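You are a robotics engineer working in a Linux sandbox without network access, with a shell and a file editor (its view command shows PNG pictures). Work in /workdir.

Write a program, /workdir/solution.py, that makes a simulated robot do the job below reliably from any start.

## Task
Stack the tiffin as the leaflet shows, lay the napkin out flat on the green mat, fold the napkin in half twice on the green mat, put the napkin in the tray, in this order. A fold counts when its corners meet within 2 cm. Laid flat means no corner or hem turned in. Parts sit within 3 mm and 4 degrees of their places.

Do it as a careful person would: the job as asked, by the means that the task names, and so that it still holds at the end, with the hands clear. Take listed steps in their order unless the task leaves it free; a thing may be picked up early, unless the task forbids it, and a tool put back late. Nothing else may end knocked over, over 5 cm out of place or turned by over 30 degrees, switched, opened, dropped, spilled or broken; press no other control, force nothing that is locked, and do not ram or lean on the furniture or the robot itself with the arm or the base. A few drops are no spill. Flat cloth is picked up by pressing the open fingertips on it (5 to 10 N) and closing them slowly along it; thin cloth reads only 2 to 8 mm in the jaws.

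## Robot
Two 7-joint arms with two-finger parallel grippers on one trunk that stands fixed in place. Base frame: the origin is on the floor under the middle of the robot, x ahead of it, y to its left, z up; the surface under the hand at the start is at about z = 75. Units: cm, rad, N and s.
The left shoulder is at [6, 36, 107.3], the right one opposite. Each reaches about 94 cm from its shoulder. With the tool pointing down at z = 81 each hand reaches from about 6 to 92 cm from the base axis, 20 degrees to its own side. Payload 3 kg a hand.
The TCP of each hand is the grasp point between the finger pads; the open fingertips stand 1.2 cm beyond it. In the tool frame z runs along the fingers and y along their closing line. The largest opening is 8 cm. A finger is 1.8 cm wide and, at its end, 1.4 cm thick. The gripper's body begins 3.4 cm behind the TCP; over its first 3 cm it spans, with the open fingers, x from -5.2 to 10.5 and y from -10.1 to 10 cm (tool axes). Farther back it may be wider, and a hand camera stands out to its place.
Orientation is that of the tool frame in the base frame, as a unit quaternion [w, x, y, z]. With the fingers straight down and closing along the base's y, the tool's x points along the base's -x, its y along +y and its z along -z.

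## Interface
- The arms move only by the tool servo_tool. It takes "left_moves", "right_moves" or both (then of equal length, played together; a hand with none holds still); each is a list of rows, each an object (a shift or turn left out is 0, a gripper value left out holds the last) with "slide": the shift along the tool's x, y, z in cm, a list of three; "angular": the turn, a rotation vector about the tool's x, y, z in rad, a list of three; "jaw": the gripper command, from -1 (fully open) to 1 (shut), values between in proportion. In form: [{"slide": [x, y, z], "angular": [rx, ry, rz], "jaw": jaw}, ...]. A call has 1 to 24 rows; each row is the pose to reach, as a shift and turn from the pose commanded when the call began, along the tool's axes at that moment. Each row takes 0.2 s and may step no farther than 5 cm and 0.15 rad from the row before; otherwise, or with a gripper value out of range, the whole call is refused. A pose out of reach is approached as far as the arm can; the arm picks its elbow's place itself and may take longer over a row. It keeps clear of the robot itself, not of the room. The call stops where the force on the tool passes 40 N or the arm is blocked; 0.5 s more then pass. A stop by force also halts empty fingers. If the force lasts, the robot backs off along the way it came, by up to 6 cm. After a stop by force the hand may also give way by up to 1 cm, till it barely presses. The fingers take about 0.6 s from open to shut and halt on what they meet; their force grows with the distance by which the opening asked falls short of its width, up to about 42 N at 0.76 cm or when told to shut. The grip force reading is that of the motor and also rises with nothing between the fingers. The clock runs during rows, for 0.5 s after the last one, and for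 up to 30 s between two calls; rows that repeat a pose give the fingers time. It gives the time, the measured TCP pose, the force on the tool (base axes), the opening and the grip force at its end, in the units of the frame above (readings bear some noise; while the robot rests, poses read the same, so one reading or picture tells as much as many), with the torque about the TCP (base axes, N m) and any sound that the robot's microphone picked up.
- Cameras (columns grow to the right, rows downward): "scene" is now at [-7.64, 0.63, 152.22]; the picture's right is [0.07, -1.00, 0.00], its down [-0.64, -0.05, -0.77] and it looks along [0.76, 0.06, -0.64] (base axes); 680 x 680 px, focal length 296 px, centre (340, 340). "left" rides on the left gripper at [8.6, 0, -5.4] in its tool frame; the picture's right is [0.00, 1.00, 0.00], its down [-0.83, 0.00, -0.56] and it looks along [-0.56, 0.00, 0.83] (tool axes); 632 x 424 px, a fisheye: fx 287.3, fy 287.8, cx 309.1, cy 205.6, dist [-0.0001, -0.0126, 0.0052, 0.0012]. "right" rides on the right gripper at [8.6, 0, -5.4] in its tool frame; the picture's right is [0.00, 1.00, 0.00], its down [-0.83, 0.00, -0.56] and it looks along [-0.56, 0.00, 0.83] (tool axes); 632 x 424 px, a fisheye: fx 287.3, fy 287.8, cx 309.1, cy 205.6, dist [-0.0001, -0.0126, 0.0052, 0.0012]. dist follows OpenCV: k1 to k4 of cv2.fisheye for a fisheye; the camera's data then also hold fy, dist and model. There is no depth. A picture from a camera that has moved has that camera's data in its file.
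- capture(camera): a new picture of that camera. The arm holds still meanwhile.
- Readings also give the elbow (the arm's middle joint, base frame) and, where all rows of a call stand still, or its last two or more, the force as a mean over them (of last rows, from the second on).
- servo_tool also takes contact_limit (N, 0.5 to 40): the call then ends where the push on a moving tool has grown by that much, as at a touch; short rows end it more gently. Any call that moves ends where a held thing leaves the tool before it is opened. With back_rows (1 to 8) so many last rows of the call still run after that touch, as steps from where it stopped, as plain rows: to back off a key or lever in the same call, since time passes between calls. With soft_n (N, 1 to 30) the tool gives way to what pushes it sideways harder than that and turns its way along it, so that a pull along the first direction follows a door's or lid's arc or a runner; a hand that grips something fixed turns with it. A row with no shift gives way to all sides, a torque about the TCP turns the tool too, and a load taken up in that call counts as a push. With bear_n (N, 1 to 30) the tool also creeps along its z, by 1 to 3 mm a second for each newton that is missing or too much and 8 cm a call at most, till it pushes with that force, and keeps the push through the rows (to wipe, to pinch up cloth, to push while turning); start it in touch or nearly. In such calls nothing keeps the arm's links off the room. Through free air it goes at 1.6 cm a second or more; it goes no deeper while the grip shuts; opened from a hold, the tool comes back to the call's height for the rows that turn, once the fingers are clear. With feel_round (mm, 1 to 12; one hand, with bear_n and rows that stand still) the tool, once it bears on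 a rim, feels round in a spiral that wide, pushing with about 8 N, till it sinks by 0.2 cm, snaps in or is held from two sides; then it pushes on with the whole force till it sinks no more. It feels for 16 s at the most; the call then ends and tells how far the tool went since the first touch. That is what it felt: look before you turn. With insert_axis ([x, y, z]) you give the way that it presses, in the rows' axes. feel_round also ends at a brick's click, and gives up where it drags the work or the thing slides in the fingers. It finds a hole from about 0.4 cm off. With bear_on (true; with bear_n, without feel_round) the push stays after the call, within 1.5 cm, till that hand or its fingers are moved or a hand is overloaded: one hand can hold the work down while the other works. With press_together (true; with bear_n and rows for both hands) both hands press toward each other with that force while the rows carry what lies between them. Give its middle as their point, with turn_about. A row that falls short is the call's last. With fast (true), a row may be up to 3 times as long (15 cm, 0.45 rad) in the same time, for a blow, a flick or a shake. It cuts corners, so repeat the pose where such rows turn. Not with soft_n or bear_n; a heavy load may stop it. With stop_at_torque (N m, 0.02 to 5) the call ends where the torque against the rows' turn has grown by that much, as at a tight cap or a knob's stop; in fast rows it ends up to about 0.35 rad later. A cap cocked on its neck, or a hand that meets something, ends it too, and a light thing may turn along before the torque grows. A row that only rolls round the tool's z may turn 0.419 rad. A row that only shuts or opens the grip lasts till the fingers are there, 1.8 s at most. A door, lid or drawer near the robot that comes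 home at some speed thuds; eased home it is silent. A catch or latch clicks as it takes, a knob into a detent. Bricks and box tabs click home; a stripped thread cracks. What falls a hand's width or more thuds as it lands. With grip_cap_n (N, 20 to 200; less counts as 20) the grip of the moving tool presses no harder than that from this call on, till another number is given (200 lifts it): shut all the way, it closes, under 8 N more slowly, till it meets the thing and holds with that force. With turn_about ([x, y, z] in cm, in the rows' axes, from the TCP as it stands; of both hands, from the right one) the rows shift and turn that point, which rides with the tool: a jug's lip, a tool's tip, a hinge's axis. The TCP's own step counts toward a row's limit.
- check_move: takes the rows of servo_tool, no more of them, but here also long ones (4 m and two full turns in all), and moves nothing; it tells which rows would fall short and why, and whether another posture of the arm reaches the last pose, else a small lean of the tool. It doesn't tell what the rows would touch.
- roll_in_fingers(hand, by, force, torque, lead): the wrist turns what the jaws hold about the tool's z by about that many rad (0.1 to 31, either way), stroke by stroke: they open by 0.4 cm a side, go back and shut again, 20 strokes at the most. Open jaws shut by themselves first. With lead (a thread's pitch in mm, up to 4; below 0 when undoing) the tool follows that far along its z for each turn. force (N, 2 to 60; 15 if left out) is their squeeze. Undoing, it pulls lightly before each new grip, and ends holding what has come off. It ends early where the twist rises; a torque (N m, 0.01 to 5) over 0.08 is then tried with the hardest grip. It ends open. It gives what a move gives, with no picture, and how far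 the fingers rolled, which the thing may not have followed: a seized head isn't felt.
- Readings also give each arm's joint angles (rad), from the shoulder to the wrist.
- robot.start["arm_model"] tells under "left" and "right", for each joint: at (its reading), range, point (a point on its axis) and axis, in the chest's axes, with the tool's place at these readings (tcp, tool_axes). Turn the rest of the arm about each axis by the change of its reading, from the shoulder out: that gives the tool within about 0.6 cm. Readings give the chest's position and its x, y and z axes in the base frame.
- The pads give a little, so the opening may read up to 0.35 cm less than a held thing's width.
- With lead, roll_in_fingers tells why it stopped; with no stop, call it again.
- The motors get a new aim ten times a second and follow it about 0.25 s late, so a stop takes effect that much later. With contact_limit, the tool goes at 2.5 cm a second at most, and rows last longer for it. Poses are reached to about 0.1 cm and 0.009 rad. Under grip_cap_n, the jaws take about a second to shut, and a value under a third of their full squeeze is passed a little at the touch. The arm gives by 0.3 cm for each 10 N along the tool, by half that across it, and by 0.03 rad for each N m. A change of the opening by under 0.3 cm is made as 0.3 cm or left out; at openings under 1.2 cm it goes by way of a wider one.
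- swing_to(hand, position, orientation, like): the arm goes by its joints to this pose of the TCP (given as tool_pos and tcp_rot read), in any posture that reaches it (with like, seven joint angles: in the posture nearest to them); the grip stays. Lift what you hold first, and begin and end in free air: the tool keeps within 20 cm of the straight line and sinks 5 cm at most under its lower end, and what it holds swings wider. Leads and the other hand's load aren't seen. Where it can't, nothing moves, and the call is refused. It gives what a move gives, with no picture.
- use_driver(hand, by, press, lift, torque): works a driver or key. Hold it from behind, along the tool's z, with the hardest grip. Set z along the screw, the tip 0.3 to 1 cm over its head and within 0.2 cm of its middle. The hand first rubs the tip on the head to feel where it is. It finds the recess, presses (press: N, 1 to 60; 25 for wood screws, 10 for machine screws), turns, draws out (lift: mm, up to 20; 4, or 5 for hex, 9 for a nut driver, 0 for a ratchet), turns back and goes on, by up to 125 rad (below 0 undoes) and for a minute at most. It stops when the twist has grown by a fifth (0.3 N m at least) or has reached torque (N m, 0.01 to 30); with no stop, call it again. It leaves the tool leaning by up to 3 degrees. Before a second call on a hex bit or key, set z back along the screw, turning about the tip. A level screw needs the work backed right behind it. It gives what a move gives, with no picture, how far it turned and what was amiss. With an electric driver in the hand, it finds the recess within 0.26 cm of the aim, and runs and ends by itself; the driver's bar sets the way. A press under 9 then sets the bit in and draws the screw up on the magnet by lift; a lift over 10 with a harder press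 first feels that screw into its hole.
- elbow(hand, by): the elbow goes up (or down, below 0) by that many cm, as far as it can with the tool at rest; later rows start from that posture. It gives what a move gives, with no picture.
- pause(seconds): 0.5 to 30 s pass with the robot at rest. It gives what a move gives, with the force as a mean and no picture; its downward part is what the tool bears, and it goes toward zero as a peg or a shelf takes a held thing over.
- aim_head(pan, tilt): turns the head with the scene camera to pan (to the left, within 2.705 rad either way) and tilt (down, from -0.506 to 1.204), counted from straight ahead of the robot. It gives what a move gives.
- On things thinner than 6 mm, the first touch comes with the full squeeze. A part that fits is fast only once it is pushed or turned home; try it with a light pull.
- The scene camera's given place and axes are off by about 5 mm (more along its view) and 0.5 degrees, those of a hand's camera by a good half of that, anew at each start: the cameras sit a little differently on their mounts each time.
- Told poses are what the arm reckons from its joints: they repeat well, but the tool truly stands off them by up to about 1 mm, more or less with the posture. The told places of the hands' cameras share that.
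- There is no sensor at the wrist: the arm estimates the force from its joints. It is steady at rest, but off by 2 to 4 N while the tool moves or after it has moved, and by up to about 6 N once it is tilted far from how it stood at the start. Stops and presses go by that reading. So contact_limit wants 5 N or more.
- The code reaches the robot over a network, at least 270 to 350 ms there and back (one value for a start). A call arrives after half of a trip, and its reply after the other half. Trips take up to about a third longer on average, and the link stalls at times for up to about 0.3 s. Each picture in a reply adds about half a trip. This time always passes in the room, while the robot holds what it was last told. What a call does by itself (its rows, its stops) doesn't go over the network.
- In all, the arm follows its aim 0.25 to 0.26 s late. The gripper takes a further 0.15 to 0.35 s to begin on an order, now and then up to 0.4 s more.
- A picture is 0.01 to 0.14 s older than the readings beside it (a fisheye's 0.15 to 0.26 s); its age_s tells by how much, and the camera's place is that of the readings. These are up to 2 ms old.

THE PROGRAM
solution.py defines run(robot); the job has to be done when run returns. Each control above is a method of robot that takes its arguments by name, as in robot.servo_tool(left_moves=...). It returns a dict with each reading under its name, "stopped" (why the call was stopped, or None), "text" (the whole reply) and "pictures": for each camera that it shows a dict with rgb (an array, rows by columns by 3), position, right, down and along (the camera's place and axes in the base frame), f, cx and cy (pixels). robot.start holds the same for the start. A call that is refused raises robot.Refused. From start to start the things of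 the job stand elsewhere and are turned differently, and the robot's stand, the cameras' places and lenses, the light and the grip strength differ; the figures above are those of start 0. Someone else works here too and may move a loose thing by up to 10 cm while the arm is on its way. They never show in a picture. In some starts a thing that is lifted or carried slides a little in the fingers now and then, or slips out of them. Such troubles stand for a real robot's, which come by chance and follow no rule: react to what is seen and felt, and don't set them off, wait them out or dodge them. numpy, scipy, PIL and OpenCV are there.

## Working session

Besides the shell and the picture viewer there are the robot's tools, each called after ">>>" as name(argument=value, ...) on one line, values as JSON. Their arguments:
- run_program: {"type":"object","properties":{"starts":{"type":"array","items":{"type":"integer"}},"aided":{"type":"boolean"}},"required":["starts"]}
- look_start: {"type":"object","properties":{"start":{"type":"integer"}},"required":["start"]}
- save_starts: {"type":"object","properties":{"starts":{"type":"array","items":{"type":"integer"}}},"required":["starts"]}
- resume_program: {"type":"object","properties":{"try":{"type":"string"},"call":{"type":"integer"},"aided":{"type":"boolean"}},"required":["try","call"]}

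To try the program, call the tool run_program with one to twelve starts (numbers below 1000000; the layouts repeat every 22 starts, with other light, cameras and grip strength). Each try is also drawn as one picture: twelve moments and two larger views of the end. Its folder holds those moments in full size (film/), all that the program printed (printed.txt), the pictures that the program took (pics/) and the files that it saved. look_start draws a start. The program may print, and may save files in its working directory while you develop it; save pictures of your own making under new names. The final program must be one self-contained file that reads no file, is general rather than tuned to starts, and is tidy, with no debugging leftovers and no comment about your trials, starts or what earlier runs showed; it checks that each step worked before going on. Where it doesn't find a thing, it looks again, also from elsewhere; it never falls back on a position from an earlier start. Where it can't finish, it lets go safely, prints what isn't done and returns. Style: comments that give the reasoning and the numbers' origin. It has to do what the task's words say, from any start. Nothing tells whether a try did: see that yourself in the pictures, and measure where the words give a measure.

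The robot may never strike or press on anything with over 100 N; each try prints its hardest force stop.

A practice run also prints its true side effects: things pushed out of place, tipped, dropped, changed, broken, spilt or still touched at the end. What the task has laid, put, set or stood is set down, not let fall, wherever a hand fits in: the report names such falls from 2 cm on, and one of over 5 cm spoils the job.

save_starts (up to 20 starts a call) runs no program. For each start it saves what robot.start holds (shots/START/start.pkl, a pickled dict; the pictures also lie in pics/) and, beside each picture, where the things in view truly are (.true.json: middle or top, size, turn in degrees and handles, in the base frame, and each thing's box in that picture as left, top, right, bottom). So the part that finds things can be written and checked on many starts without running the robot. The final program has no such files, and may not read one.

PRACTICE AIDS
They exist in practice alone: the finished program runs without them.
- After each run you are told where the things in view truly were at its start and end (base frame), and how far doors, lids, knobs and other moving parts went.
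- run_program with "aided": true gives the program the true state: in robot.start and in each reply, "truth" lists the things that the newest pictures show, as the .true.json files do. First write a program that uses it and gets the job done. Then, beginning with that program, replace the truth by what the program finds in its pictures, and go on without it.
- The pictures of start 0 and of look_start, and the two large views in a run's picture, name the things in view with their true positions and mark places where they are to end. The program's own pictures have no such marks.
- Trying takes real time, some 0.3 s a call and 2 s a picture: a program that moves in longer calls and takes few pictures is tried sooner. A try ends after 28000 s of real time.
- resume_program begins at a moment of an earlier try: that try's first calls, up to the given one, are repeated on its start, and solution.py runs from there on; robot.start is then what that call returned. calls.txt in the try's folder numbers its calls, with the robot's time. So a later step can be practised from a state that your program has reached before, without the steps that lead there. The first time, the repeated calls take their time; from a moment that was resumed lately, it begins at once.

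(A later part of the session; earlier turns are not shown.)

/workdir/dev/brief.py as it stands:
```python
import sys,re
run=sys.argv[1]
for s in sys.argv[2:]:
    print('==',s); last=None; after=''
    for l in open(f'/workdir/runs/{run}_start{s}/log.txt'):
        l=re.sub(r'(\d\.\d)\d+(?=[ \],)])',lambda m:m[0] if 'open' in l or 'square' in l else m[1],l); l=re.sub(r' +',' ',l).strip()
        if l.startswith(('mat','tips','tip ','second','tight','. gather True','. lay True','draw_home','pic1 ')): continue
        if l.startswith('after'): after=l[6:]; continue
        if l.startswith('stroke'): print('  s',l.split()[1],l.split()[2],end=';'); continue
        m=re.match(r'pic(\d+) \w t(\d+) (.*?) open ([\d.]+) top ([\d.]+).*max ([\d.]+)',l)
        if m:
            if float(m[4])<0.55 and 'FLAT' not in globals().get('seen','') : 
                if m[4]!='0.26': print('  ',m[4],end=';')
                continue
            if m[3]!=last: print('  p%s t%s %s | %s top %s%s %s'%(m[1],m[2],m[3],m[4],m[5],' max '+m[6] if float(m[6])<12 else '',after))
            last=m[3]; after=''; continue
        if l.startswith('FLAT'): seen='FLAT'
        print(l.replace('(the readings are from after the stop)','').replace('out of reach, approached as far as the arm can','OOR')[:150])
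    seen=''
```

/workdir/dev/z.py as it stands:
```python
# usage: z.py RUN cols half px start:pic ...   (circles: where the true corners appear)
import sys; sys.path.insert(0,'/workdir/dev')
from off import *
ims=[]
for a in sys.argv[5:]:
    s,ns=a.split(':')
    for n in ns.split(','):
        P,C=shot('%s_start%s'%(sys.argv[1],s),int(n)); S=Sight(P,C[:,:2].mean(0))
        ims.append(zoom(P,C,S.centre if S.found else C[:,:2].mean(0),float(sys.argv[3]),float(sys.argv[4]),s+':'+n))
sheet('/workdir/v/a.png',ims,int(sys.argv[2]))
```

>>> run_program(starts=[74,75,76,77,79,80,82,84,85,86,89,107], aided=true)

```text
start 74: the program ran to its end; ended at 500 s after 197 calls; force stops 1, the hardest at 47 N; side effects: none; picture: runs/066_start74/film.png
truly, at the start (base frame, cm): rice tin middle [56.4, 41.8, 77.3], turned -64.0 degrees; dal tin middle [71.3, 27.9, 77.3], turned -89.0 degrees; stew tin middle [71.3, 40.2, 77.3], turned -90.0 degrees; tiffin lid middle [85.7, 38.0, 76.7], turned -92.0 degrees; napkin middle [84.3, -33.9, 76.7], its own corners [[83.0, -24.0, 75.3], [88.5, -30.8, 75.1], [91.6, -40.3, 75.1], [76.8, -33.1, 75.1]], 26% lying open; green mat top [66.5, 2.5, 75.2], turned 90.0 degrees; tray top [61.4, -33.6, 75.5], turned -87.0 degrees; tiffin carrier middle [58.7, 27.0, 82.0], turned -90.0 degrees; tray middle [61.4, -33.6, 76.4], turned -87.0 degrees
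truly, at the end (base frame, cm): rice tin middle [56.4, 41.8, 77.3], turned -64.0 degrees; dal tin middle [71.3, 27.9, 77.3], turned -89.0 degrees; stew tin middle [71.3, 40.2, 77.3], turned -90.0 degrees; tiffin lid middle [85.7, 38.0, 76.7], turned -92.0 degrees; napkin middle [56.7, 1.6, 75.6], its own corners [[55.0, -11.6, 75.3], [50.9, 14.3, 75.7], [66.3, 16.0, 75.4], [68.4, -10.9, 76.6]], 69% lying open; green mat top [66.5, 2.5, 75.2], turned 90.0 degrees; tray top [61.4, -33.6, 75.5], turned -87.0 degrees; tiffin carrier middle [58.7, 27.0, 82.0], turned -90.0 degrees; tiffin leaflet middle [93.7, 4.5, 88.3], turned -90.0 degrees; salt cup middle [58.0, 66.5, 77.0], turned -90.0 degrees; spice scoop middle [59.0, 58.0, 75.5], turned -20.0 degrees; turmeric cup middle [58.0, 75.5, 77.0], turned -90.0 degrees; tray middle [61.4, -33.6, 76.4], turned -87.0 degrees

start 75: the program ran to its end; ended at 511 s after 186 calls; force stops 0; side effects: none; picture: runs/066_start75/film.png
truly, at the start (base frame, cm): rice tin middle [54.0, 51.2, 77.3], turned -81.0 degrees; dal tin middle [71.9, 36.9, 77.3], turned -95.0 degrees; stew tin middle [67.6, 54.9, 77.3], turned -85.0 degrees; tiffin lid middle [86.3, 43.9, 76.7], turned -101.0 degrees; napkin middle [84.3, -23.9, 76.7], its own corners [[83.0, -14.0, 75.3], [88.5, -20.9, 75.1], [91.6, -30.3, 75.1], [76.7, -23.1, 75.1]], 26% lying open; green mat top [66.5, 12.5, 75.2], turned 90.0 degrees; tray top [60.3, -21.2, 75.5], turned -99.0 degrees; tiffin carrier middle [58.7, 37.0, 82.0], turned -90.0 degrees; tray middle [60.3, -21.2, 76.4], turned -99.0 degrees
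truly, at the end (base frame, cm): rice tin middle [54.0, 51.2, 77.3], turned -81.0 degrees; dal tin middle [71.9, 36.9, 77.3], turned -95.0 degrees; stew tin middle [67.6, 54.9, 77.3], turned -85.0 degrees; tiffin lid middle [86.3, 43.9, 76.7], turned -101.0 degrees; napkin middle [65.3, 12.3, 75.5], its own corners [[55.2, -0.8, 75.3], [54.1, 23.8, 75.5], [78.5, 26.1, 75.3], [77.5, -0.6, 76.6]], 86% lying open; green mat top [66.5, 12.5, 75.2], turned 90.0 degrees; tray top [60.3, -21.2, 75.5], turned -99.0 degrees; tiffin leaflet middle [93.7, 14.5, 88.3], turned -90.0 degrees; tiffin carrier middle [58.7, 37.0, 82.0], turned -90.0 degrees; tray middle [60.3, -21.2, 76.4], turned -99.0 degrees

start 76: the program ran to its end; ended at 382 s after 137 calls; force stops 0; side effects: none; picture: runs/066_start76/film.png
truly, at the start (base frame, cm): rice tin middle [44.8, 36.0, 77.3], turned -104.0 degrees; dal tin middle [71.4, 27.9, 77.3], turned -87.0 degrees; stew tin middle [64.9, 40.9, 77.3], turned -107.0 degrees; tiffin lid middle [81.0, 39.8, 76.7], turned -93.0 degrees; napkin middle [84.3, -33.9, 76.7], its own corners [[83.0, -24.0, 75.3], [88.5, -30.8, 75.1], [91.6, -40.3, 75.1], [76.8, -33.1, 75.1]], 26% lying open; green mat top [66.5, 2.5, 75.2], turned 90.0 degrees; tray top [56.2, -30.4, 75.5], turned -97.0 degrees; tiffin carrier middle [58.7, 27.0, 82.0], turned -90.0 degrees; tray middle [56.2, -30.4, 76.4], turned -97.0 degrees
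truly, at the end (base frame, cm): rice tin middle [44.8, 36.0, 77.3], turned -104.0 degrees; dal tin middle [71.4, 27.9, 77.3], turned -87.0 degrees; stew tin middle [64.9, 40.9, 77.3], turned -107.0 degrees; tiffin lid middle [81.0, 39.8, 76.7], turned -93.0 degrees; napkin middle [71.2, 6.1, 76.0], its own corners [[76.5, -10.6, 75.7], [79.6, 10.5, 77.5], [71.5, 23.5, 75.0], [57.4, 2.5, 75.3]], 60% lying open; green mat top [66.5, 2.5, 75.2], turned 90.0 degrees; tray top [56.2, -30.4, 75.5], turned -97.0 degrees; tiffin leaflet middle [93.2, 4.2, 88.3], turned -90.0 degrees; tiffin carrier middle [58.7, 27.0, 82.0], turned -90.0 degrees

start 77: the program ran to its end; ended at 645 s after 256 calls; force stops 2, the hardest at 40 N; side effects: none; picture: runs/066_start77/film.png
truly, at the start (base frame, cm): rice tin middle [57.8, 55.1, 77.3], turned -117.0 degrees; dal tin middle [72.5, 37.0, 77.3], turned -90.0 degrees; stew tin middle [70.9, 50.3, 77.3], turned -94.0 degrees; tiffin lid middle [83.8, 43.1, 76.7], turned -94.0 degrees; napkin middle [84.3, -23.9, 76.7], its own corners [[83.0, -14.0, 75.3], [88.5, -20.8, 75.1], [91.6, -30.3, 75.1], [76.8, -23.1, 75.1]], 26% lying open; green mat top [66.5, 12.5, 75.2], turned 90.0 degrees; tray top [61.3, -19.0, 75.5], turned -84.0 degrees; tray middle [61.3, -19.0, 76.4], turned -84.0 degrees; tiffin carrier middle [58.7, 37.0, 82.0], turned -90.0 degrees
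truly, at the end (base frame, cm): rice tin middle [57.8, 55.1, 77.3], turned -117.0 degrees; dal tin middle [72.5, 37.0, 77.3], turned -90.0 degrees; stew tin middle [70.9, 50.3, 77.3], turned -94.0 degrees; tiffin lid middle [83.8, 43.1, 76.7], turned -94.0 degrees; napkin middle [58.3, 11.4, 75.5], its own corners [[49.9, -2.0, 75.6], [56.0, 23.8, 75.3], [70.0, 24.8, 75.3], [69.0, -2.2, 76.6]], 74% lying open; green mat top [66.5, 12.5, 75.2], turned 90.0 degrees; tray top [61.3, -19.0, 75.5], turned -84.0 degrees; tiffin carrier middle [58.7, 37.0, 82.0], turned -90.0 degrees; tiffin leaflet middle [93.7, 14.5, 88.3], turned -90.0 degrees; tray middle [61.3, -19.0, 76.4], turned -84.0 degrees

start 79: the program ran to its end; ended at 719 s after 269 calls; force stops 1, the hardest at 40 N; side effects: none; picture: runs/066_start79/film.png
truly, at the start (base frame, cm): rice tin middle [56.9, 41.1, 77.3], turned -65.0 degrees; dal tin middle [72.1, 27.1, 77.3], turned -92.0 degrees; stew tin middle [71.7, 43.7, 77.3], turned -87.0 degrees; tiffin lid middle [84.9, 37.3, 76.7], turned -71.0 degrees; napkin middle [84.3, -33.9, 76.7], its own corners [[83.0, -24.0, 75.3], [88.5, -30.8, 75.1], [91.6, -40.3, 75.1], [76.8, -33.1, 75.1]], 26% lying open; green mat top [66.5, 2.5, 75.2], turned 90.0 degrees; tray top [57.4, -31.5, 75.5], turned -71.0 degrees; tiffin carrier middle [58.7, 27.0, 82.0], turned -90.0 degrees; tray middle [57.4, -31.5, 76.4], turned -71.0 degrees
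truly, at the end (base frame, cm): rice tin middle [56.9, 41.1, 77.3], turned -65.0 degrees; dal tin middle [72.1, 27.1, 77.3], turned -92.0 degrees; stew tin middle [71.7, 43.7, 77.3], turned -87.0 degrees; tiffin lid middle [84.9, 37.3, 76.7], turned -71.0 degrees; napkin middle [62.3, 0.5, 75.5], its own corners [[49.5, -11.7, 75.2], [73.5, -13.1, 76.3], [77.4, 12.7, 75.6], [52.8, 13.8, 75.3]], 86% lying open; green mat top [66.5, 2.5, 75.2], turned 90.0 degrees; tray top [57.4, -31.5, 75.5], turned -71.0 degrees; tiffin leaflet middle [92.8, 5.2, 88.3], turned -90.0 degrees; tiffin carrier middle [58.7, 27.0, 82.0], turned -90.0 degrees; salt cup middle [58.0, 66.5, 77.0], turned -90.0 degrees; spice scoop middle [59.0, 58.0, 75.5], turned -20.0 degrees; turmeric cup middle [58.0, 75.5, 77.0], turned -90.0 degrees; tray middle [57.4, -31.5, 76.4], turned -71.0 degrees

start 80: the program ran to its end; ended at 617 s after 241 calls; force stops 0; side effects: none; picture: runs/066_start80/film.png
truly, at the start (base frame, cm): rice tin middle [49.9, 41.2, 77.3], turned -125.0 degrees; dal tin middle [72.5, 27.0, 77.3], turned -90.0 degrees; stew tin middle [68.5, 40.7, 77.3], turned -85.0 degrees; tiffin lid middle [83.7, 33.0, 76.7], turned -85.0 degrees; napkin middle [84.3, -33.9, 76.7], its own corners [[83.0, -24.0, 75.3], [88.5, -30.8, 75.1], [91.6, -40.3, 75.1], [76.8, -33.1, 75.1]], 26% lying open; green mat top [66.5, 2.5, 75.2], turned 90.0 degrees; tray top [60.8, -32.6, 75.5], turned -77.0 degrees; tiffin carrier middle [58.7, 27.0, 82.0], turned -90.0 degrees; tray middle [60.8, -32.6, 76.4], turned -77.0 degrees
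truly, at the end (base frame, cm): rice tin middle [49.9, 41.2, 77.3], turned -125.0 degrees; dal tin middle [72.5, 27.0, 77.3], turned -90.0 degrees; stew tin middle [68.5, 40.7, 77.3], turned -85.0 degrees; tiffin lid middle [83.7, 33.0, 76.7], turned -85.0 degrees; napkin middle [59.4, 2.1, 75.5], its own corners [[56.5, -12.6, 75.3], [55.5, 14.5, 75.4], [69.7, 17.2, 75.7], [71.4, -8.6, 76.8]], 72% lying open; green mat top [66.5, 2.5, 75.2], turned 90.0 degrees; tray top [60.8, -32.6, 75.5], turned -77.0 degrees; tiffin carrier middle [58.7, 27.0, 82.0], turned -90.0 degrees; tiffin leaflet middle [92.9, 5.2, 88.3], turned -90.0 degrees; salt cup middle [58.0, 66.5, 77.0], turned -90.0 degrees; spice scoop middle [59.0, 58.0, 75.5], turned -20.0 degrees; turmeric cup middle [58.0, 75.5, 77.0], turned -90.0 degrees; tray middle [60.8, -32.6, 76.4], turned -77.0 degrees

start 82: the program ran to its end; ended at 539 s after 200 calls; force stops 1, the hardest at 40 N; side effects: none; picture: runs/066_start82/film.png
truly, at the start (base frame, cm): rice tin middle [45.0, 51.1, 77.3], turned -113.0 degrees; dal tin middle [71.7, 37.2, 77.3], turned -92.0 degrees; stew tin middle [66.4, 53.2, 77.3], turned -100.0 degrees; tiffin lid middle [80.6, 49.7, 76.7], turned -98.0 degrees; napkin middle [84.3, -23.9, 76.7], its own corners [[83.0, -14.0, 75.3], [88.5, -20.9, 75.1], [91.6, -30.3, 75.1], [76.7, -23.1, 75.1]], 26% lying open; green mat top [66.5, 12.5, 75.2], turned 90.0 degrees; tray top [60.8, -19.5, 75.5], turned -96.0 degrees; tray middle [60.8, -19.5, 76.4], turned -96.0 degrees; tiffin carrier middle [58.7, 37.0, 82.0], turned -90.0 degrees; tiffin leaflet middle [93.7, 14.5, 88.3], turned -90.0 degrees
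truly, at the end (base frame, cm): rice tin middle [45.0, 51.1, 77.3], turned -113.0 degrees; dal tin middle [71.7, 37.2, 77.3], turned -92.0 degrees; stew tin middle [66.4, 53.2, 77.3], turned -100.0 degrees; tiffin lid middle [80.6, 49.7, 76.7], turned -98.0 degrees; napkin middle [65.1, 10.6, 75.5], its own corners [[57.0, -2.4, 75.3], [56.8, 23.4, 75.3], [78.7, 23.7, 75.3], [76.9, -2.6, 76.6]], 83% lying open; green mat top [66.5, 12.5, 75.2], turned 90.0 degrees; tray top [60.8, -19.5, 75.5], turned -96.0 degrees; tiffin leaflet middle [93.7, 14.5, 88.3], turned -90.0 degrees; tiffin carrier middle [58.7, 37.0, 82.0], turned -90.0 degrees; tray middle [60.8, -19.5, 76.4], turned -96.0 degrees

start 84: the program ran to its end; ended at 695 s after 254 calls; force stops 2, the hardest at 40 N; side effects: none; picture: runs/066_start84/film.png
truly, at the start (base frame, cm): rice tin middle [49.7, 53.4, 77.3], turned -84.0 degrees; dal tin middle [71.8, 38.0, 77.3], turned -92.0 degrees; stew tin middle [69.8, 51.9, 77.3], turned -65.0 degrees; tiffin lid middle [85.3, 47.4, 76.7], turned -109.0 degrees; napkin middle [84.3, -23.9, 76.7], its own corners [[83.0, -14.0, 75.3], [88.5, -20.9, 75.1], [91.6, -30.3, 75.1], [76.7, -23.1, 75.1]], 26% lying open; green mat top [66.5, 12.5, 75.2], turned 90.0 degrees; tray top [61.6, -19.5, 75.5], turned -79.0 degrees; tiffin carrier middle [58.7, 37.0, 82.0], turned -90.0 degrees; tray middle [61.6, -19.5, 76.4], turned -79.0 degrees; spice scoop middle [59.1, 68.0, 75.5], turned -20.0 degrees; tiffin leaflet middle [92.9, 14.0, 88.3], turned -91.0 degrees; salt cup middle [58.1, 76.5, 77.0], turned -90.0 degrees
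truly, at the end (base frame, cm): rice tin middle [49.7, 53.4, 77.3], turned -84.0 degrees; dal tin middle [71.8, 38.0, 77.3], turned -92.0 degrees; stew tin middle [69.8, 51.9, 77.3], turned -65.0 degrees; tiffin lid middle [85.3, 47.4, 76.7], turned -109.0 degrees; napkin middle [58.6, 10.9, 75.5], its own corners [[51.0, -3.1, 75.3], [54.5, 23.1, 75.3], [70.4, 24.9, 75.3], [69.4, -1.7, 76.7]], 73% lying open; green mat top [66.5, 12.5, 75.2], turned 90.0 degrees; tray top [61.6, -19.5, 75.5], turned -79.0 degrees; tiffin carrier middle [58.7, 37.0, 82.0], turned -90.0 degrees; tiffin leaflet middle [92.9, 14.0, 88.3], turned -91.0 degrees; tray middle [61.6, -19.5, 76.4], turned -79.0 degrees

start 85: the program ran to its end; ended at 411 s after 155 calls; force stops 1, the hardest at 40 N; side effects: none; picture: runs/066_start85/film.png
truly, at the start (base frame, cm): rice tin middle [54.1, 61.7, 77.3], turned -89.0 degrees; dal tin middle [72.6, 47.0, 77.3], turned -90.0 degrees; stew tin middle [66.7, 62.5, 77.3], turned -98.0 degrees; tiffin lid middle [79.9, 61.8, 76.7], turned -96.0 degrees; napkin middle [84.3, -13.9, 76.7], its own corners [[83.0, -4.0, 75.3], [88.5, -10.9, 75.1], [91.6, -20.3, 75.1], [76.7, -13.1, 75.1]], 26% lying open; green mat top [66.5, 22.5, 75.2], turned 90.0 degrees; tray top [54.8, -12.6, 75.5], turned -121.0 degrees; tray middle [54.8, -12.6, 76.4], turned -121.0 degrees; tiffin carrier middle [58.7, 47.0, 82.0], turned -90.0 degrees
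truly, at the end (base frame, cm): rice tin middle [54.1, 61.7, 77.3], turned -89.0 degrees; dal tin middle [72.6, 47.0, 77.3], turned -90.0 degrees; stew tin middle [66.7, 62.5, 77.3], turned -98.0 degrees; tiffin lid middle [79.9, 61.8, 76.7], turned -96.0 degrees; napkin middle [68.6, 8.6, 75.7], its own corners [[58.6, 13.5, 76.8], [75.7, -5.2, 75.1], [57.7, 10.2, 75.3], [76.7, 23.7, 75.7]], 45% lying open; green mat top [66.5, 22.5, 75.2], turned 90.0 degrees; tray top [54.8, -12.6, 75.5], turned -121.0 degrees; tiffin leaflet middle [93.1, 24.2, 88.3], turned -88.0 degrees; tray middle [54.8, -12.6, 76.4], turned -121.0 degrees

start 86: the program ran to its end; ended at 417 s after 152 calls; force stops 0; side effects: none; picture: runs/066_start86/film.png
truly, at the start (base frame, cm): rice tin middle [55.5, 53.0, 77.3], turned -81.0 degrees; dal tin middle [71.6, 37.5, 77.3], turned -81.0 degrees; stew tin middle [67.5, 53.1, 77.3], turned -89.0 degrees; tiffin lid middle [80.7, 50.7, 76.7], turned -109.0 degrees; napkin middle [84.3, -23.9, 76.7], its own corners [[83.0, -14.0, 75.3], [88.5, -20.9, 75.1], [91.6, -30.3, 75.1], [76.7, -23.1, 75.1]], 26% lying open; green mat top [66.5, 12.5, 75.2], turned 90.0 degrees; tray top [53.6, -18.1, 75.5], turned -93.0 degrees; tiffin carrier middle [58.7, 37.0, 82.0], turned -90.0 degrees; tray middle [53.6, -18.1, 76.4], turned -93.0 degrees; spice scoop middle [59.1, 68.0, 75.5], turned -20.0 degrees
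truly, at the end (base frame, cm): rice tin middle [55.5, 53.0, 77.3], turned -81.0 degrees; dal tin middle [71.6, 37.5, 77.3], turned -81.0 degrees; stew tin middle [67.5, 53.1, 77.3], turned -89.0 degrees; tiffin lid middle [80.7, 50.7, 76.7], turned -109.0 degrees; napkin middle [69.8, 13.9, 75.9], its own corners [[76.3, -0.6, 75.6], [75.1, 20.5, 75.3], [69.7, 31.4, 75.9], [54.6, 8.4, 75.3]], 61% lying open; green mat top [66.5, 12.5, 75.2], turned 90.0 degrees; tray top [53.6, -18.1, 75.5], turned -93.0 degrees; tiffin leaflet middle [93.7, 14.5, 88.3], turned -90.0 degrees; tiffin carrier middle [58.7, 37.0, 82.0], turned -90.0 degrees; tray middle [53.6, -18.1, 76.4], turned -93.0 degrees

start 89: the program ran to its end; ended at 729 s after 287 calls; force stops 2, the hardest at 40 N; side effects: none; picture: runs/066_start89/film.png
truly, at the start (base frame, cm): rice tin middle [45.2, 27.4, 77.3], turned -92.0 degrees; dal tin middle [71.8, 16.8, 77.3], turned -92.0 degrees; stew tin middle [69.9, 31.5, 77.3], turned -76.0 degrees; tiffin lid middle [84.2, 28.3, 76.7], turned -78.0 degrees; napkin middle [84.4, -43.9, 76.7], its own corners [[83.0, -34.0, 75.3], [88.5, -40.8, 75.1], [91.6, -50.3, 75.1], [76.8, -43.1, 75.1]], 26% lying open; green mat top [66.6, -7.5, 75.2], turned 90.0 degrees; tray top [60.5, -39.4, 75.5], turned -93.0 degrees; tiffin carrier middle [58.7, 17.0, 82.0], turned -90.0 degrees; tray middle [60.5, -39.4, 76.4], turned -93.0 degrees; spice scoop middle [59.0, 48.0, 75.5], turned -20.0 degrees
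truly, at the end (base frame, cm): rice tin middle [45.2, 27.4, 77.3], turned -92.0 degrees; dal tin middle [71.8, 16.8, 77.3], turned -92.0 degrees; stew tin middle [69.9, 31.5, 77.3], turned -76.0 degrees; tiffin lid middle [84.2, 28.3, 76.7], turned -78.0 degrees; napkin middle [57.0, -9.9, 75.5], its own corners [[50.2, -23.1, 75.4], [54.1, 3.3, 75.3], [70.1, 2.8, 76.1], [67.2, -23.2, 77.2]], 73% lying open; green mat top [66.6, -7.5, 75.2], turned 90.0 degrees; tray top [60.5, -39.4, 75.5], turned -93.0 degrees; tiffin carrier middle [58.7, 17.0, 82.0], turned -90.0 degrees; tiffin leaflet middle [93.7, -5.5, 88.3], turned -90.0 degrees; tray middle [60.5, -39.4, 76.4], turned -93.0 degrees; turmeric cup middle [58.0, 65.5, 77.0], turned -90.0 degrees; salt cup middle [58.0, 56.5, 77.0], turned -90.0 degrees; spice scoop middle [59.0, 48.0, 75.5], turned -20.0 degrees

start 107: the program ran to its end; ended at 461 s after 165 calls; force stops 0; side effects: none; picture: runs/066_start107/film.png
truly, at the start (base frame, cm): rice tin middle [54.1, 61.7, 77.3], turned -89.0 degrees; dal tin middle [72.6, 47.0, 77.3], turned -90.0 degrees; stew tin middle [66.7, 62.5, 77.3], turned -98.0 degrees; tiffin lid middle [79.9, 61.8, 76.7], turned -96.0 degrees; napkin middle [84.3, -13.9, 76.7], its own corners [[83.0, -4.0, 75.3], [88.5, -10.9, 75.1], [91.6, -20.3, 75.1], [76.7, -13.1, 75.1]], 26% lying open; green mat top [66.5, 22.5, 75.2], turned 90.0 degrees; tray top [54.8, -12.6, 75.5], turned -121.0 degrees; tray middle [54.8, -12.6, 76.4], turned -121.0 degrees; spice scoop middle [59.1, 78.0, 75.5], turned -20.0 degrees; salt cup middle [58.1, 86.5, 77.0], turned -90.0 degrees
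truly, at the end (base frame, cm): rice tin middle [54.1, 61.7, 77.3], turned -89.0 degrees; dal tin middle [72.6, 47.0, 77.3], turned -90.0 degrees; stew tin middle [66.7, 62.5, 77.3], turned -98.0 degrees; tiffin lid middle [79.9, 61.8, 76.7], turned -96.0 degrees; napkin middle [68.5, 9.5, 75.9], its own corners [[64.6, 17.3, 75.3], [75.3, -4.0, 75.1], [54.1, 7.8, 75.3], [74.9, 24.3, 76.4]], 51% lying open; green mat top [66.5, 22.5, 75.2], turned 90.0 degrees; tray top [54.8, -12.6, 75.5], turned -121.0 degrees; tray middle [54.8, -12.6, 76.4], turned -121.0 degrees; tiffin leaflet middle [93.1, 24.2, 88.3], turned -88.0 degrees; tiffin carrier middle [58.7, 47.0, 82.0], turned -90.0 degrees
```

```bash
cd /workdir && python3 dev/brief.py 066 74 75 77 79 82 84 2>&1 | grep -v "^@\|^VAR\|^square\|^drag" | cut -c1-130 | head -190
```

```text
== 74
> open_up
   0.33;   0.45;  p14 t194 51.5,-13.0,0.9 56.7,11.6,0.1 76.7,14.0,0.1 76.9,-11.3,1.3 | 0.74 top 2.1 
> draw_home
!! 208.8 ['stopped in row 9 (right hand): the force on the tool passed its limit at 47 N ; the commanded pose is now the measured 
  p15 t215 55.0,-12.7,0.4 62.4,9.9,0.1 77.2,13.7,0.2 75.0,-12.3,1.3 | 0.61 top 2.8 
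  p16 t232 58.5,-11.7,1.5 58.3,14.5,1.4 80.3,16.3,0.1 79.0,-11.1,1.3 | 0.83 top 3.8 
  p17 t240 55.7,-11.6,0.1 56.1,14.3,0.1 78.9,16.0,0.1 77.0,-11.3,1.3 | 0.83 top 2.9 
  p18 t278 56.3,-11.8,0.1 56.4,14.3,0.1 78.4,16.0,0.1 76.6,-11.4,1.3 | 0.82 top 2.7 
  s 7 4.3;  s 3 4.1;  s 10 3.1;  p19 t325 56.3,-11.9,0.1 54.2,13.4,0.2 72.5,15.6,0.3 71.1,-11.1,1.3 | 0.75 top 2.1 
  s 14 6.2;  s 10 5.7;  s 6 5.7;  s 55 3.1;  s 28 1.3;  p20 t418 56.4,-11.6,0.1 54.2,13.2,0.5 72.1,15.8,0.6 71.4,-11.2,1.3 | 0.74 
  s 14 6.0;  s 10 5.4;  s 6 5.2;  s 0 3.2;  s 45 2.0;  p21 t498 55.0,-11.6,0.1 50.9,14.3,0.5 66.3,16.0,0.2 68.4,-10.9,1.4 | 0.69 t
GIVEUP time
== 75
> open_up
   0.38;   0.45;  p14 t200 51.6,-1.6,1.0 55.2,23.4,0.1 75.6,23.7,1.7 75.0,-2.9,0.9 | 0.8 top 2.0 
> draw_home
  p15 t218 55.2,-1.5,1.3 57.9,22.1,0.0 75.5,23.8,1.7 74.6,-3.0,0.9 | 0.7 top 2.1 
  p16 t238 57.4,-0.7,2.3 55.3,23.7,1.5 79.7,26.5,0.3 78.9,-0.5,1.6 | 0.86 top 2.8 
  p17 t247 54.6,-0.7,0.1 54.1,24.0,0.2 78.3,26.7,0.2 77.4,-0.4,1.6 | 0.87 top 1.6 
  p18 t285 55.2,-0.8,0.1 54.1,23.8,0.2 78.0,26.7,0.2 77.3,-0.4,1.6 | 0.87 top 1.6 
  s 42 3.5;  s 36 3.3;  s 28 3.2;  p19 t349 55.2,-0.8,0.1 54.1,23.8,0.3 78.0,26.5,0.1 78.2,-0.5,1.3 | 0.87 top 1.6 
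  s 42 3.8;  s 36 3.2;  s 32 3.0;  s 28 2.8;  p20 t431 55.2,-0.8,0.1 54.1,23.8,0.3 78.3,25.9,0.1 77.8,-0.9,1.3 | 0.86 top 1.6 
  s 34 3.2;  s 38 3.2;  s 42 3.0;  s 30 2.6;  p21 t510 55.2,-0.8,0.1 54.1,23.8,0.3 78.5,26.1,0.1 77.5,-0.6,1.4 | 0.86 top 1.6 
GIVEUP time
== 77
> open_up
   0.41;   0.48;  p14 t195 52.4,-0.5,1.3 59.7,23.1,0.2 76.2,23.2,0.4 76.8,-2.2,1.2 | 0.71 top 2.5 
> draw_home
  p15 t211 55.0,-0.7,1.4 63.4,21.2,0.2 76.2,23.2,0.4 76.6,-2.2,1.2 | 0.62 top 2.5 
  p16 t230 57.3,-1.5,2.6 56.8,24.3,1.3 79.6,26.2,0.2 78.6,-0.4,1.2 | 0.84 top 3.0 
  p17 t238 53.8,-1.7,0.5 53.0,24.7,0.1 78.5,25.9,0.3 76.8,-1.0,1.2 | 0.89 top 1.6 
  p18 t275 54.3,-1.8,0.4 53.6,24.7,0.1 78.1,25.8,0.3 76.3,-1.1,1.2 | 0.88 top 1.6 
  s 14 2.8;  s 10 1.7;  s 2 1.1;  p19 t337 51.2,-1.9,0.4 52.6,24.8,0.1 76.9,24.6,0.2 74.1,-1.8,1.2 | 0.88 top 1.6 
  s 42 3.6;  s 29 3.6;  s 34 3.3;  s 38 3.2;  p20 t410 51.2,-1.8,0.4 52.6,24.8,0.1 76.6,24.6,0.1 74.6,-1.8,1.4 | 0.87 top 1.6 
> draw_home
!! 424.8 ['stopped in row 8 (left hand): the force on the tool passed its limit at 40 N ; the commanded pose is now the measured o
!! 429.1 ['stopped in row 8 (left hand): the force on the tool passed its limit at 40 N ; the commanded pose is now the measured o
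  p21 t433 55.1,-1.9,2.3 56.3,24.4,0.0 76.6,24.6,0.1 74.6,-1.8,1.4 | 0.75 top 3.1 
  p22 t451 57.4,-3.0,3.1 58.8,23.9,0.1 77.6,24.9,0.1 76.7,-1.9,1.4 | 0.76 top 3.7 
  p23 t459 52.8,-2.3,0.1 58.6,23.7,0.3 77.5,24.8,0.1 76.4,-2.0,1.4 | 0.84 top 1.4 
  p24 t496 52.9,-2.4,0.1 58.5,23.7,0.5 77.1,24.9,0.1 76.1,-2.2,1.4 | 0.83 top 1.4 
  s 0 4.7;  s 5 4.0;  s 9 3.2;  s 14 3.1;  p25 t567 50.1,-2.2,0.5 55.1,23.6,1.6 71.8,24.2,0.1 69.1,-2.2,1.4 | 0.73 top 2.3 
  s 5 6.0;  s 14 5.8;  s 10 5.3;  s 0 5.1;  p26 t644 49.9,-2.0,0.4 56.0,23.8,0.1 70.0,24.8,0.1 69.0,-2.2,1.4 | 0.74 top 1.5 
GIVEUP time
== 79
> open_up
   0.33;   0.43;   0.47;> open_up
   0.31;   0.41;   0.46;> open_up
   0.28;!! 375.4 ['stopped in row 10 (left hand): the force on the tool passed its limit at 40 N ; the commanded pose is now the m
   0.38;  p20 t474 52.8,-14.3,0.1 79.2,-10.7,1.4 77.1,14.4,1.0 52.3,11.9,0.1 | 0.88 top 1.8 
> draw_home
  p21 t489 56.8,-14.1,0.8 79.0,-10.8,1.5 77.1,14.4,1.0 56.6,11.8,1.1 | 0.77 top 2.5 
  p22 t507 57.0,-12.1,2.0 79.8,-11.2,1.2 80.2,15.6,0.5 57.2,14.4,2.3 | 0.84 top 3.5 
  p23 t516 55.7,-12.1,0.4 78.5,-11.6,1.2 79.8,15.4,0.5 55.1,14.0,0.1 | 0.88 top 1.4 
  p24 t553 55.1,-11.9,0.3 78.5,-11.6,1.2 79.8,15.4,0.5 56.1,13.7,0.2 | 0.88 top 1.4 
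  s 14 3.2;  s 0 2.3;  s 9 1.7;  p25 t606 52.2,-12.0,0.2 76.0,-12.2,1.1 78.5,13.5,0.4 54.5,13.7,0.2 | 0.87 top 1.5 
  s 13 3.0;  s 0 2.5;  s 8 2.1;  s 4 1.3;  p26 t681 51.7,-11.9,0.2 75.8,-12.4,1.2 78.5,13.5,0.4 54.5,13.7,0.1 | 0.87 top 1.4 
  s 13 2.4;  s 0 1.8;  p27 t718 49.5,-11.7,0.0 73.5,-13.1,1.1 77.4,12.7,0.4 52.8,13.8,0.1 | 0.86 top 1.4 
GIVEUP time
== 82
> open_up
   0.39;!! 102.1 ['stopped in row 15 (left hand): the force on the tool passed its limit at 40 N ; the commanded pose is now the m
   0.43;  p14 t200 51.3,-0.8,0.8 58.5,19.5,0.1 72.4,23.9,0.8 75.4,-1.7,1.1 | 0.62 top 2.5 
> draw_home
  p15 t238 51.3,-0.8,0.8 53.1,24.9,0.3 71.9,24.0,2.8 75.4,-0.2,1.1 | 0.72 top 3.4 
  p16 t255 56.9,-0.9,0.2 58.6,23.6,0.3 72.0,24.0,2.7 75.3,-0.2,1.1 | 0.6 top 3.4 
  p17 t273 58.4,-2.5,1.4 58.4,24.1,1.7 79.6,23.2,0.0 77.7,-2.2,1.7 | 0.81 top 4.1 
  p18 t281 56.8,-2.6,0.1 56.2,23.7,0.1 79.5,23.4,0.1 76.8,-2.3,1.7 | 0.86 top 2.6 
  p19 t320 57.4,-2.5,0.1 56.5,23.8,0.1 79.5,23.5,0.1 76.4,-2.4,1.7 | 0.86 top 2.4 
  s 29 4.6;  s 42 3.4;  s 32 3.4;  s 37 2.9;  p20 t396 57.3,-2.6,0.1 56.5,23.8,0.1 78.5,23.0,0.1 77.6,-3.0,1.4 | 0.84 top 2.5 
  s 6 3.6;  s 14 3.4;  s 0 3.3;  s 42 1.1;  p21 t476 57.0,-2.4,0.1 56.8,23.4,0.1 78.3,23.7,0.1 77.1,-2.8,1.6 | 0.84 top 1.9 
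  s 40 3.3;  s 30 3.1;  s 37 3.0;  p22 t538 57.0,-2.4,0.1 56.8,23.4,0.1 78.7,23.7,0.1 76.9,-2.6,1.4 | 0.83 top 1.9 
GIVEUP time
== 84
> open_up
   0.41;!! 102.7 ['stopped in row 14 (left hand): the force on the tool passed its limit at 40 N ; the commanded pose is now the m
   0.44;  p14 t200 52.1,-1.0,1.2 60.7,20.1,0.1 78.3,22.9,0.2 76.5,-0.3,0.8 | 0.65 top 2.4 
> draw_home
  p15 t237 52.0,-1.0,1.2 52.8,24.7,0.1 77.0,20.7,0.5 76.4,0.0,0.8 | 0.8 top 2.9 
  p16 t257 56.9,-0.6,1.8 58.0,22.3,2.6 77.0,20.7,0.4 76.3,0.0,0.8 | 0.66 top 3.7 
  p17 t273 59.0,-2.1,2.9 59.0,22.9,3.8 80.1,24.1,0.1 78.4,-1.8,0.8 | 0.82 top 4.8 
  p18 t282 53.3,-2.5,1.3 54.0,22.6,0.1 79.5,24.1,0.1 77.5,-1.8,0.8 | 0.92 top 1.5 
  p19 t320 53.8,-3.1,1.1 53.4,22.0,0.1 79.5,24.1,0.1 77.5,-1.8,0.8 | 0.92 top 1.3 
  s 0 2.1;  s 28 1.5;  p20 t378 53.6,-3.4,1.2 51.3,21.8,0.2 77.7,24.9,0.1 78.0,-1.6,1.7 | 0.93 top 1.7 
  s 7 1.8;  s 2 1.5;  s 28 1.5;  p21 t448 53.7,-3.4,1.2 51.9,21.4,0.1 77.8,24.9,0.1 78.6,-1.7,1.5 | 0.91 top 1.5 
> draw_home
!! 466.4 ['stopped in row 21 (left hand): the force on the tool passed its limit at 40 N ; the commanded pose is now the measured 
  p22 t469 58.9,-2.3,1.5 57.9,21.3,0.9 77.8,24.9,0.1 78.6,-1.7,1.5 | 0.79 top 2.6 
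  p23 t485 58.8,-1.5,2.5 58.5,23.3,2.0 78.6,25.4,0.1 79.0,-0.3,1.9 | 0.79 top 3.7 
  p24 t494 52.9,-1.9,0.5 56.2,22.5,0.5 76.9,24.9,0.1 75.8,-1.8,1.9 | 0.82 top 1.9 
  p25 t533 52.4,-1.9,0.2 56.2,22.4,0.3 76.4,24.4,0.1 75.3,-1.8,1.9 | 0.82 top 1.9 
  s 0 4.0;  s 5 3.9;  s 14 3.3;  p26 t598 51.5,-2.0,0.1 53.7,22.5,0.8 70.5,25.3,0.1 70.0,-1.2,1.9 | 0.73 top 2.2 
  s 0 6.1;  s 14 6.0;  s 3 5.6;  s 9 5.4;  s 28 1.3;  p27 t694 51.0,-3.1,0.1 54.5,23.1,0.1 70.4,24.9,0.1 69.4,-1.7,1.5 | 0.73 top 
GIVEUP time
```

```bash
cd /workdir && rm -f v/a.png && python3 dev/z.py 066 4 19 8 74:18,19 75:18 77:18 77:24,25 79:24 82:19 84:19,20,25 79:20
```

```text
(no output)
```

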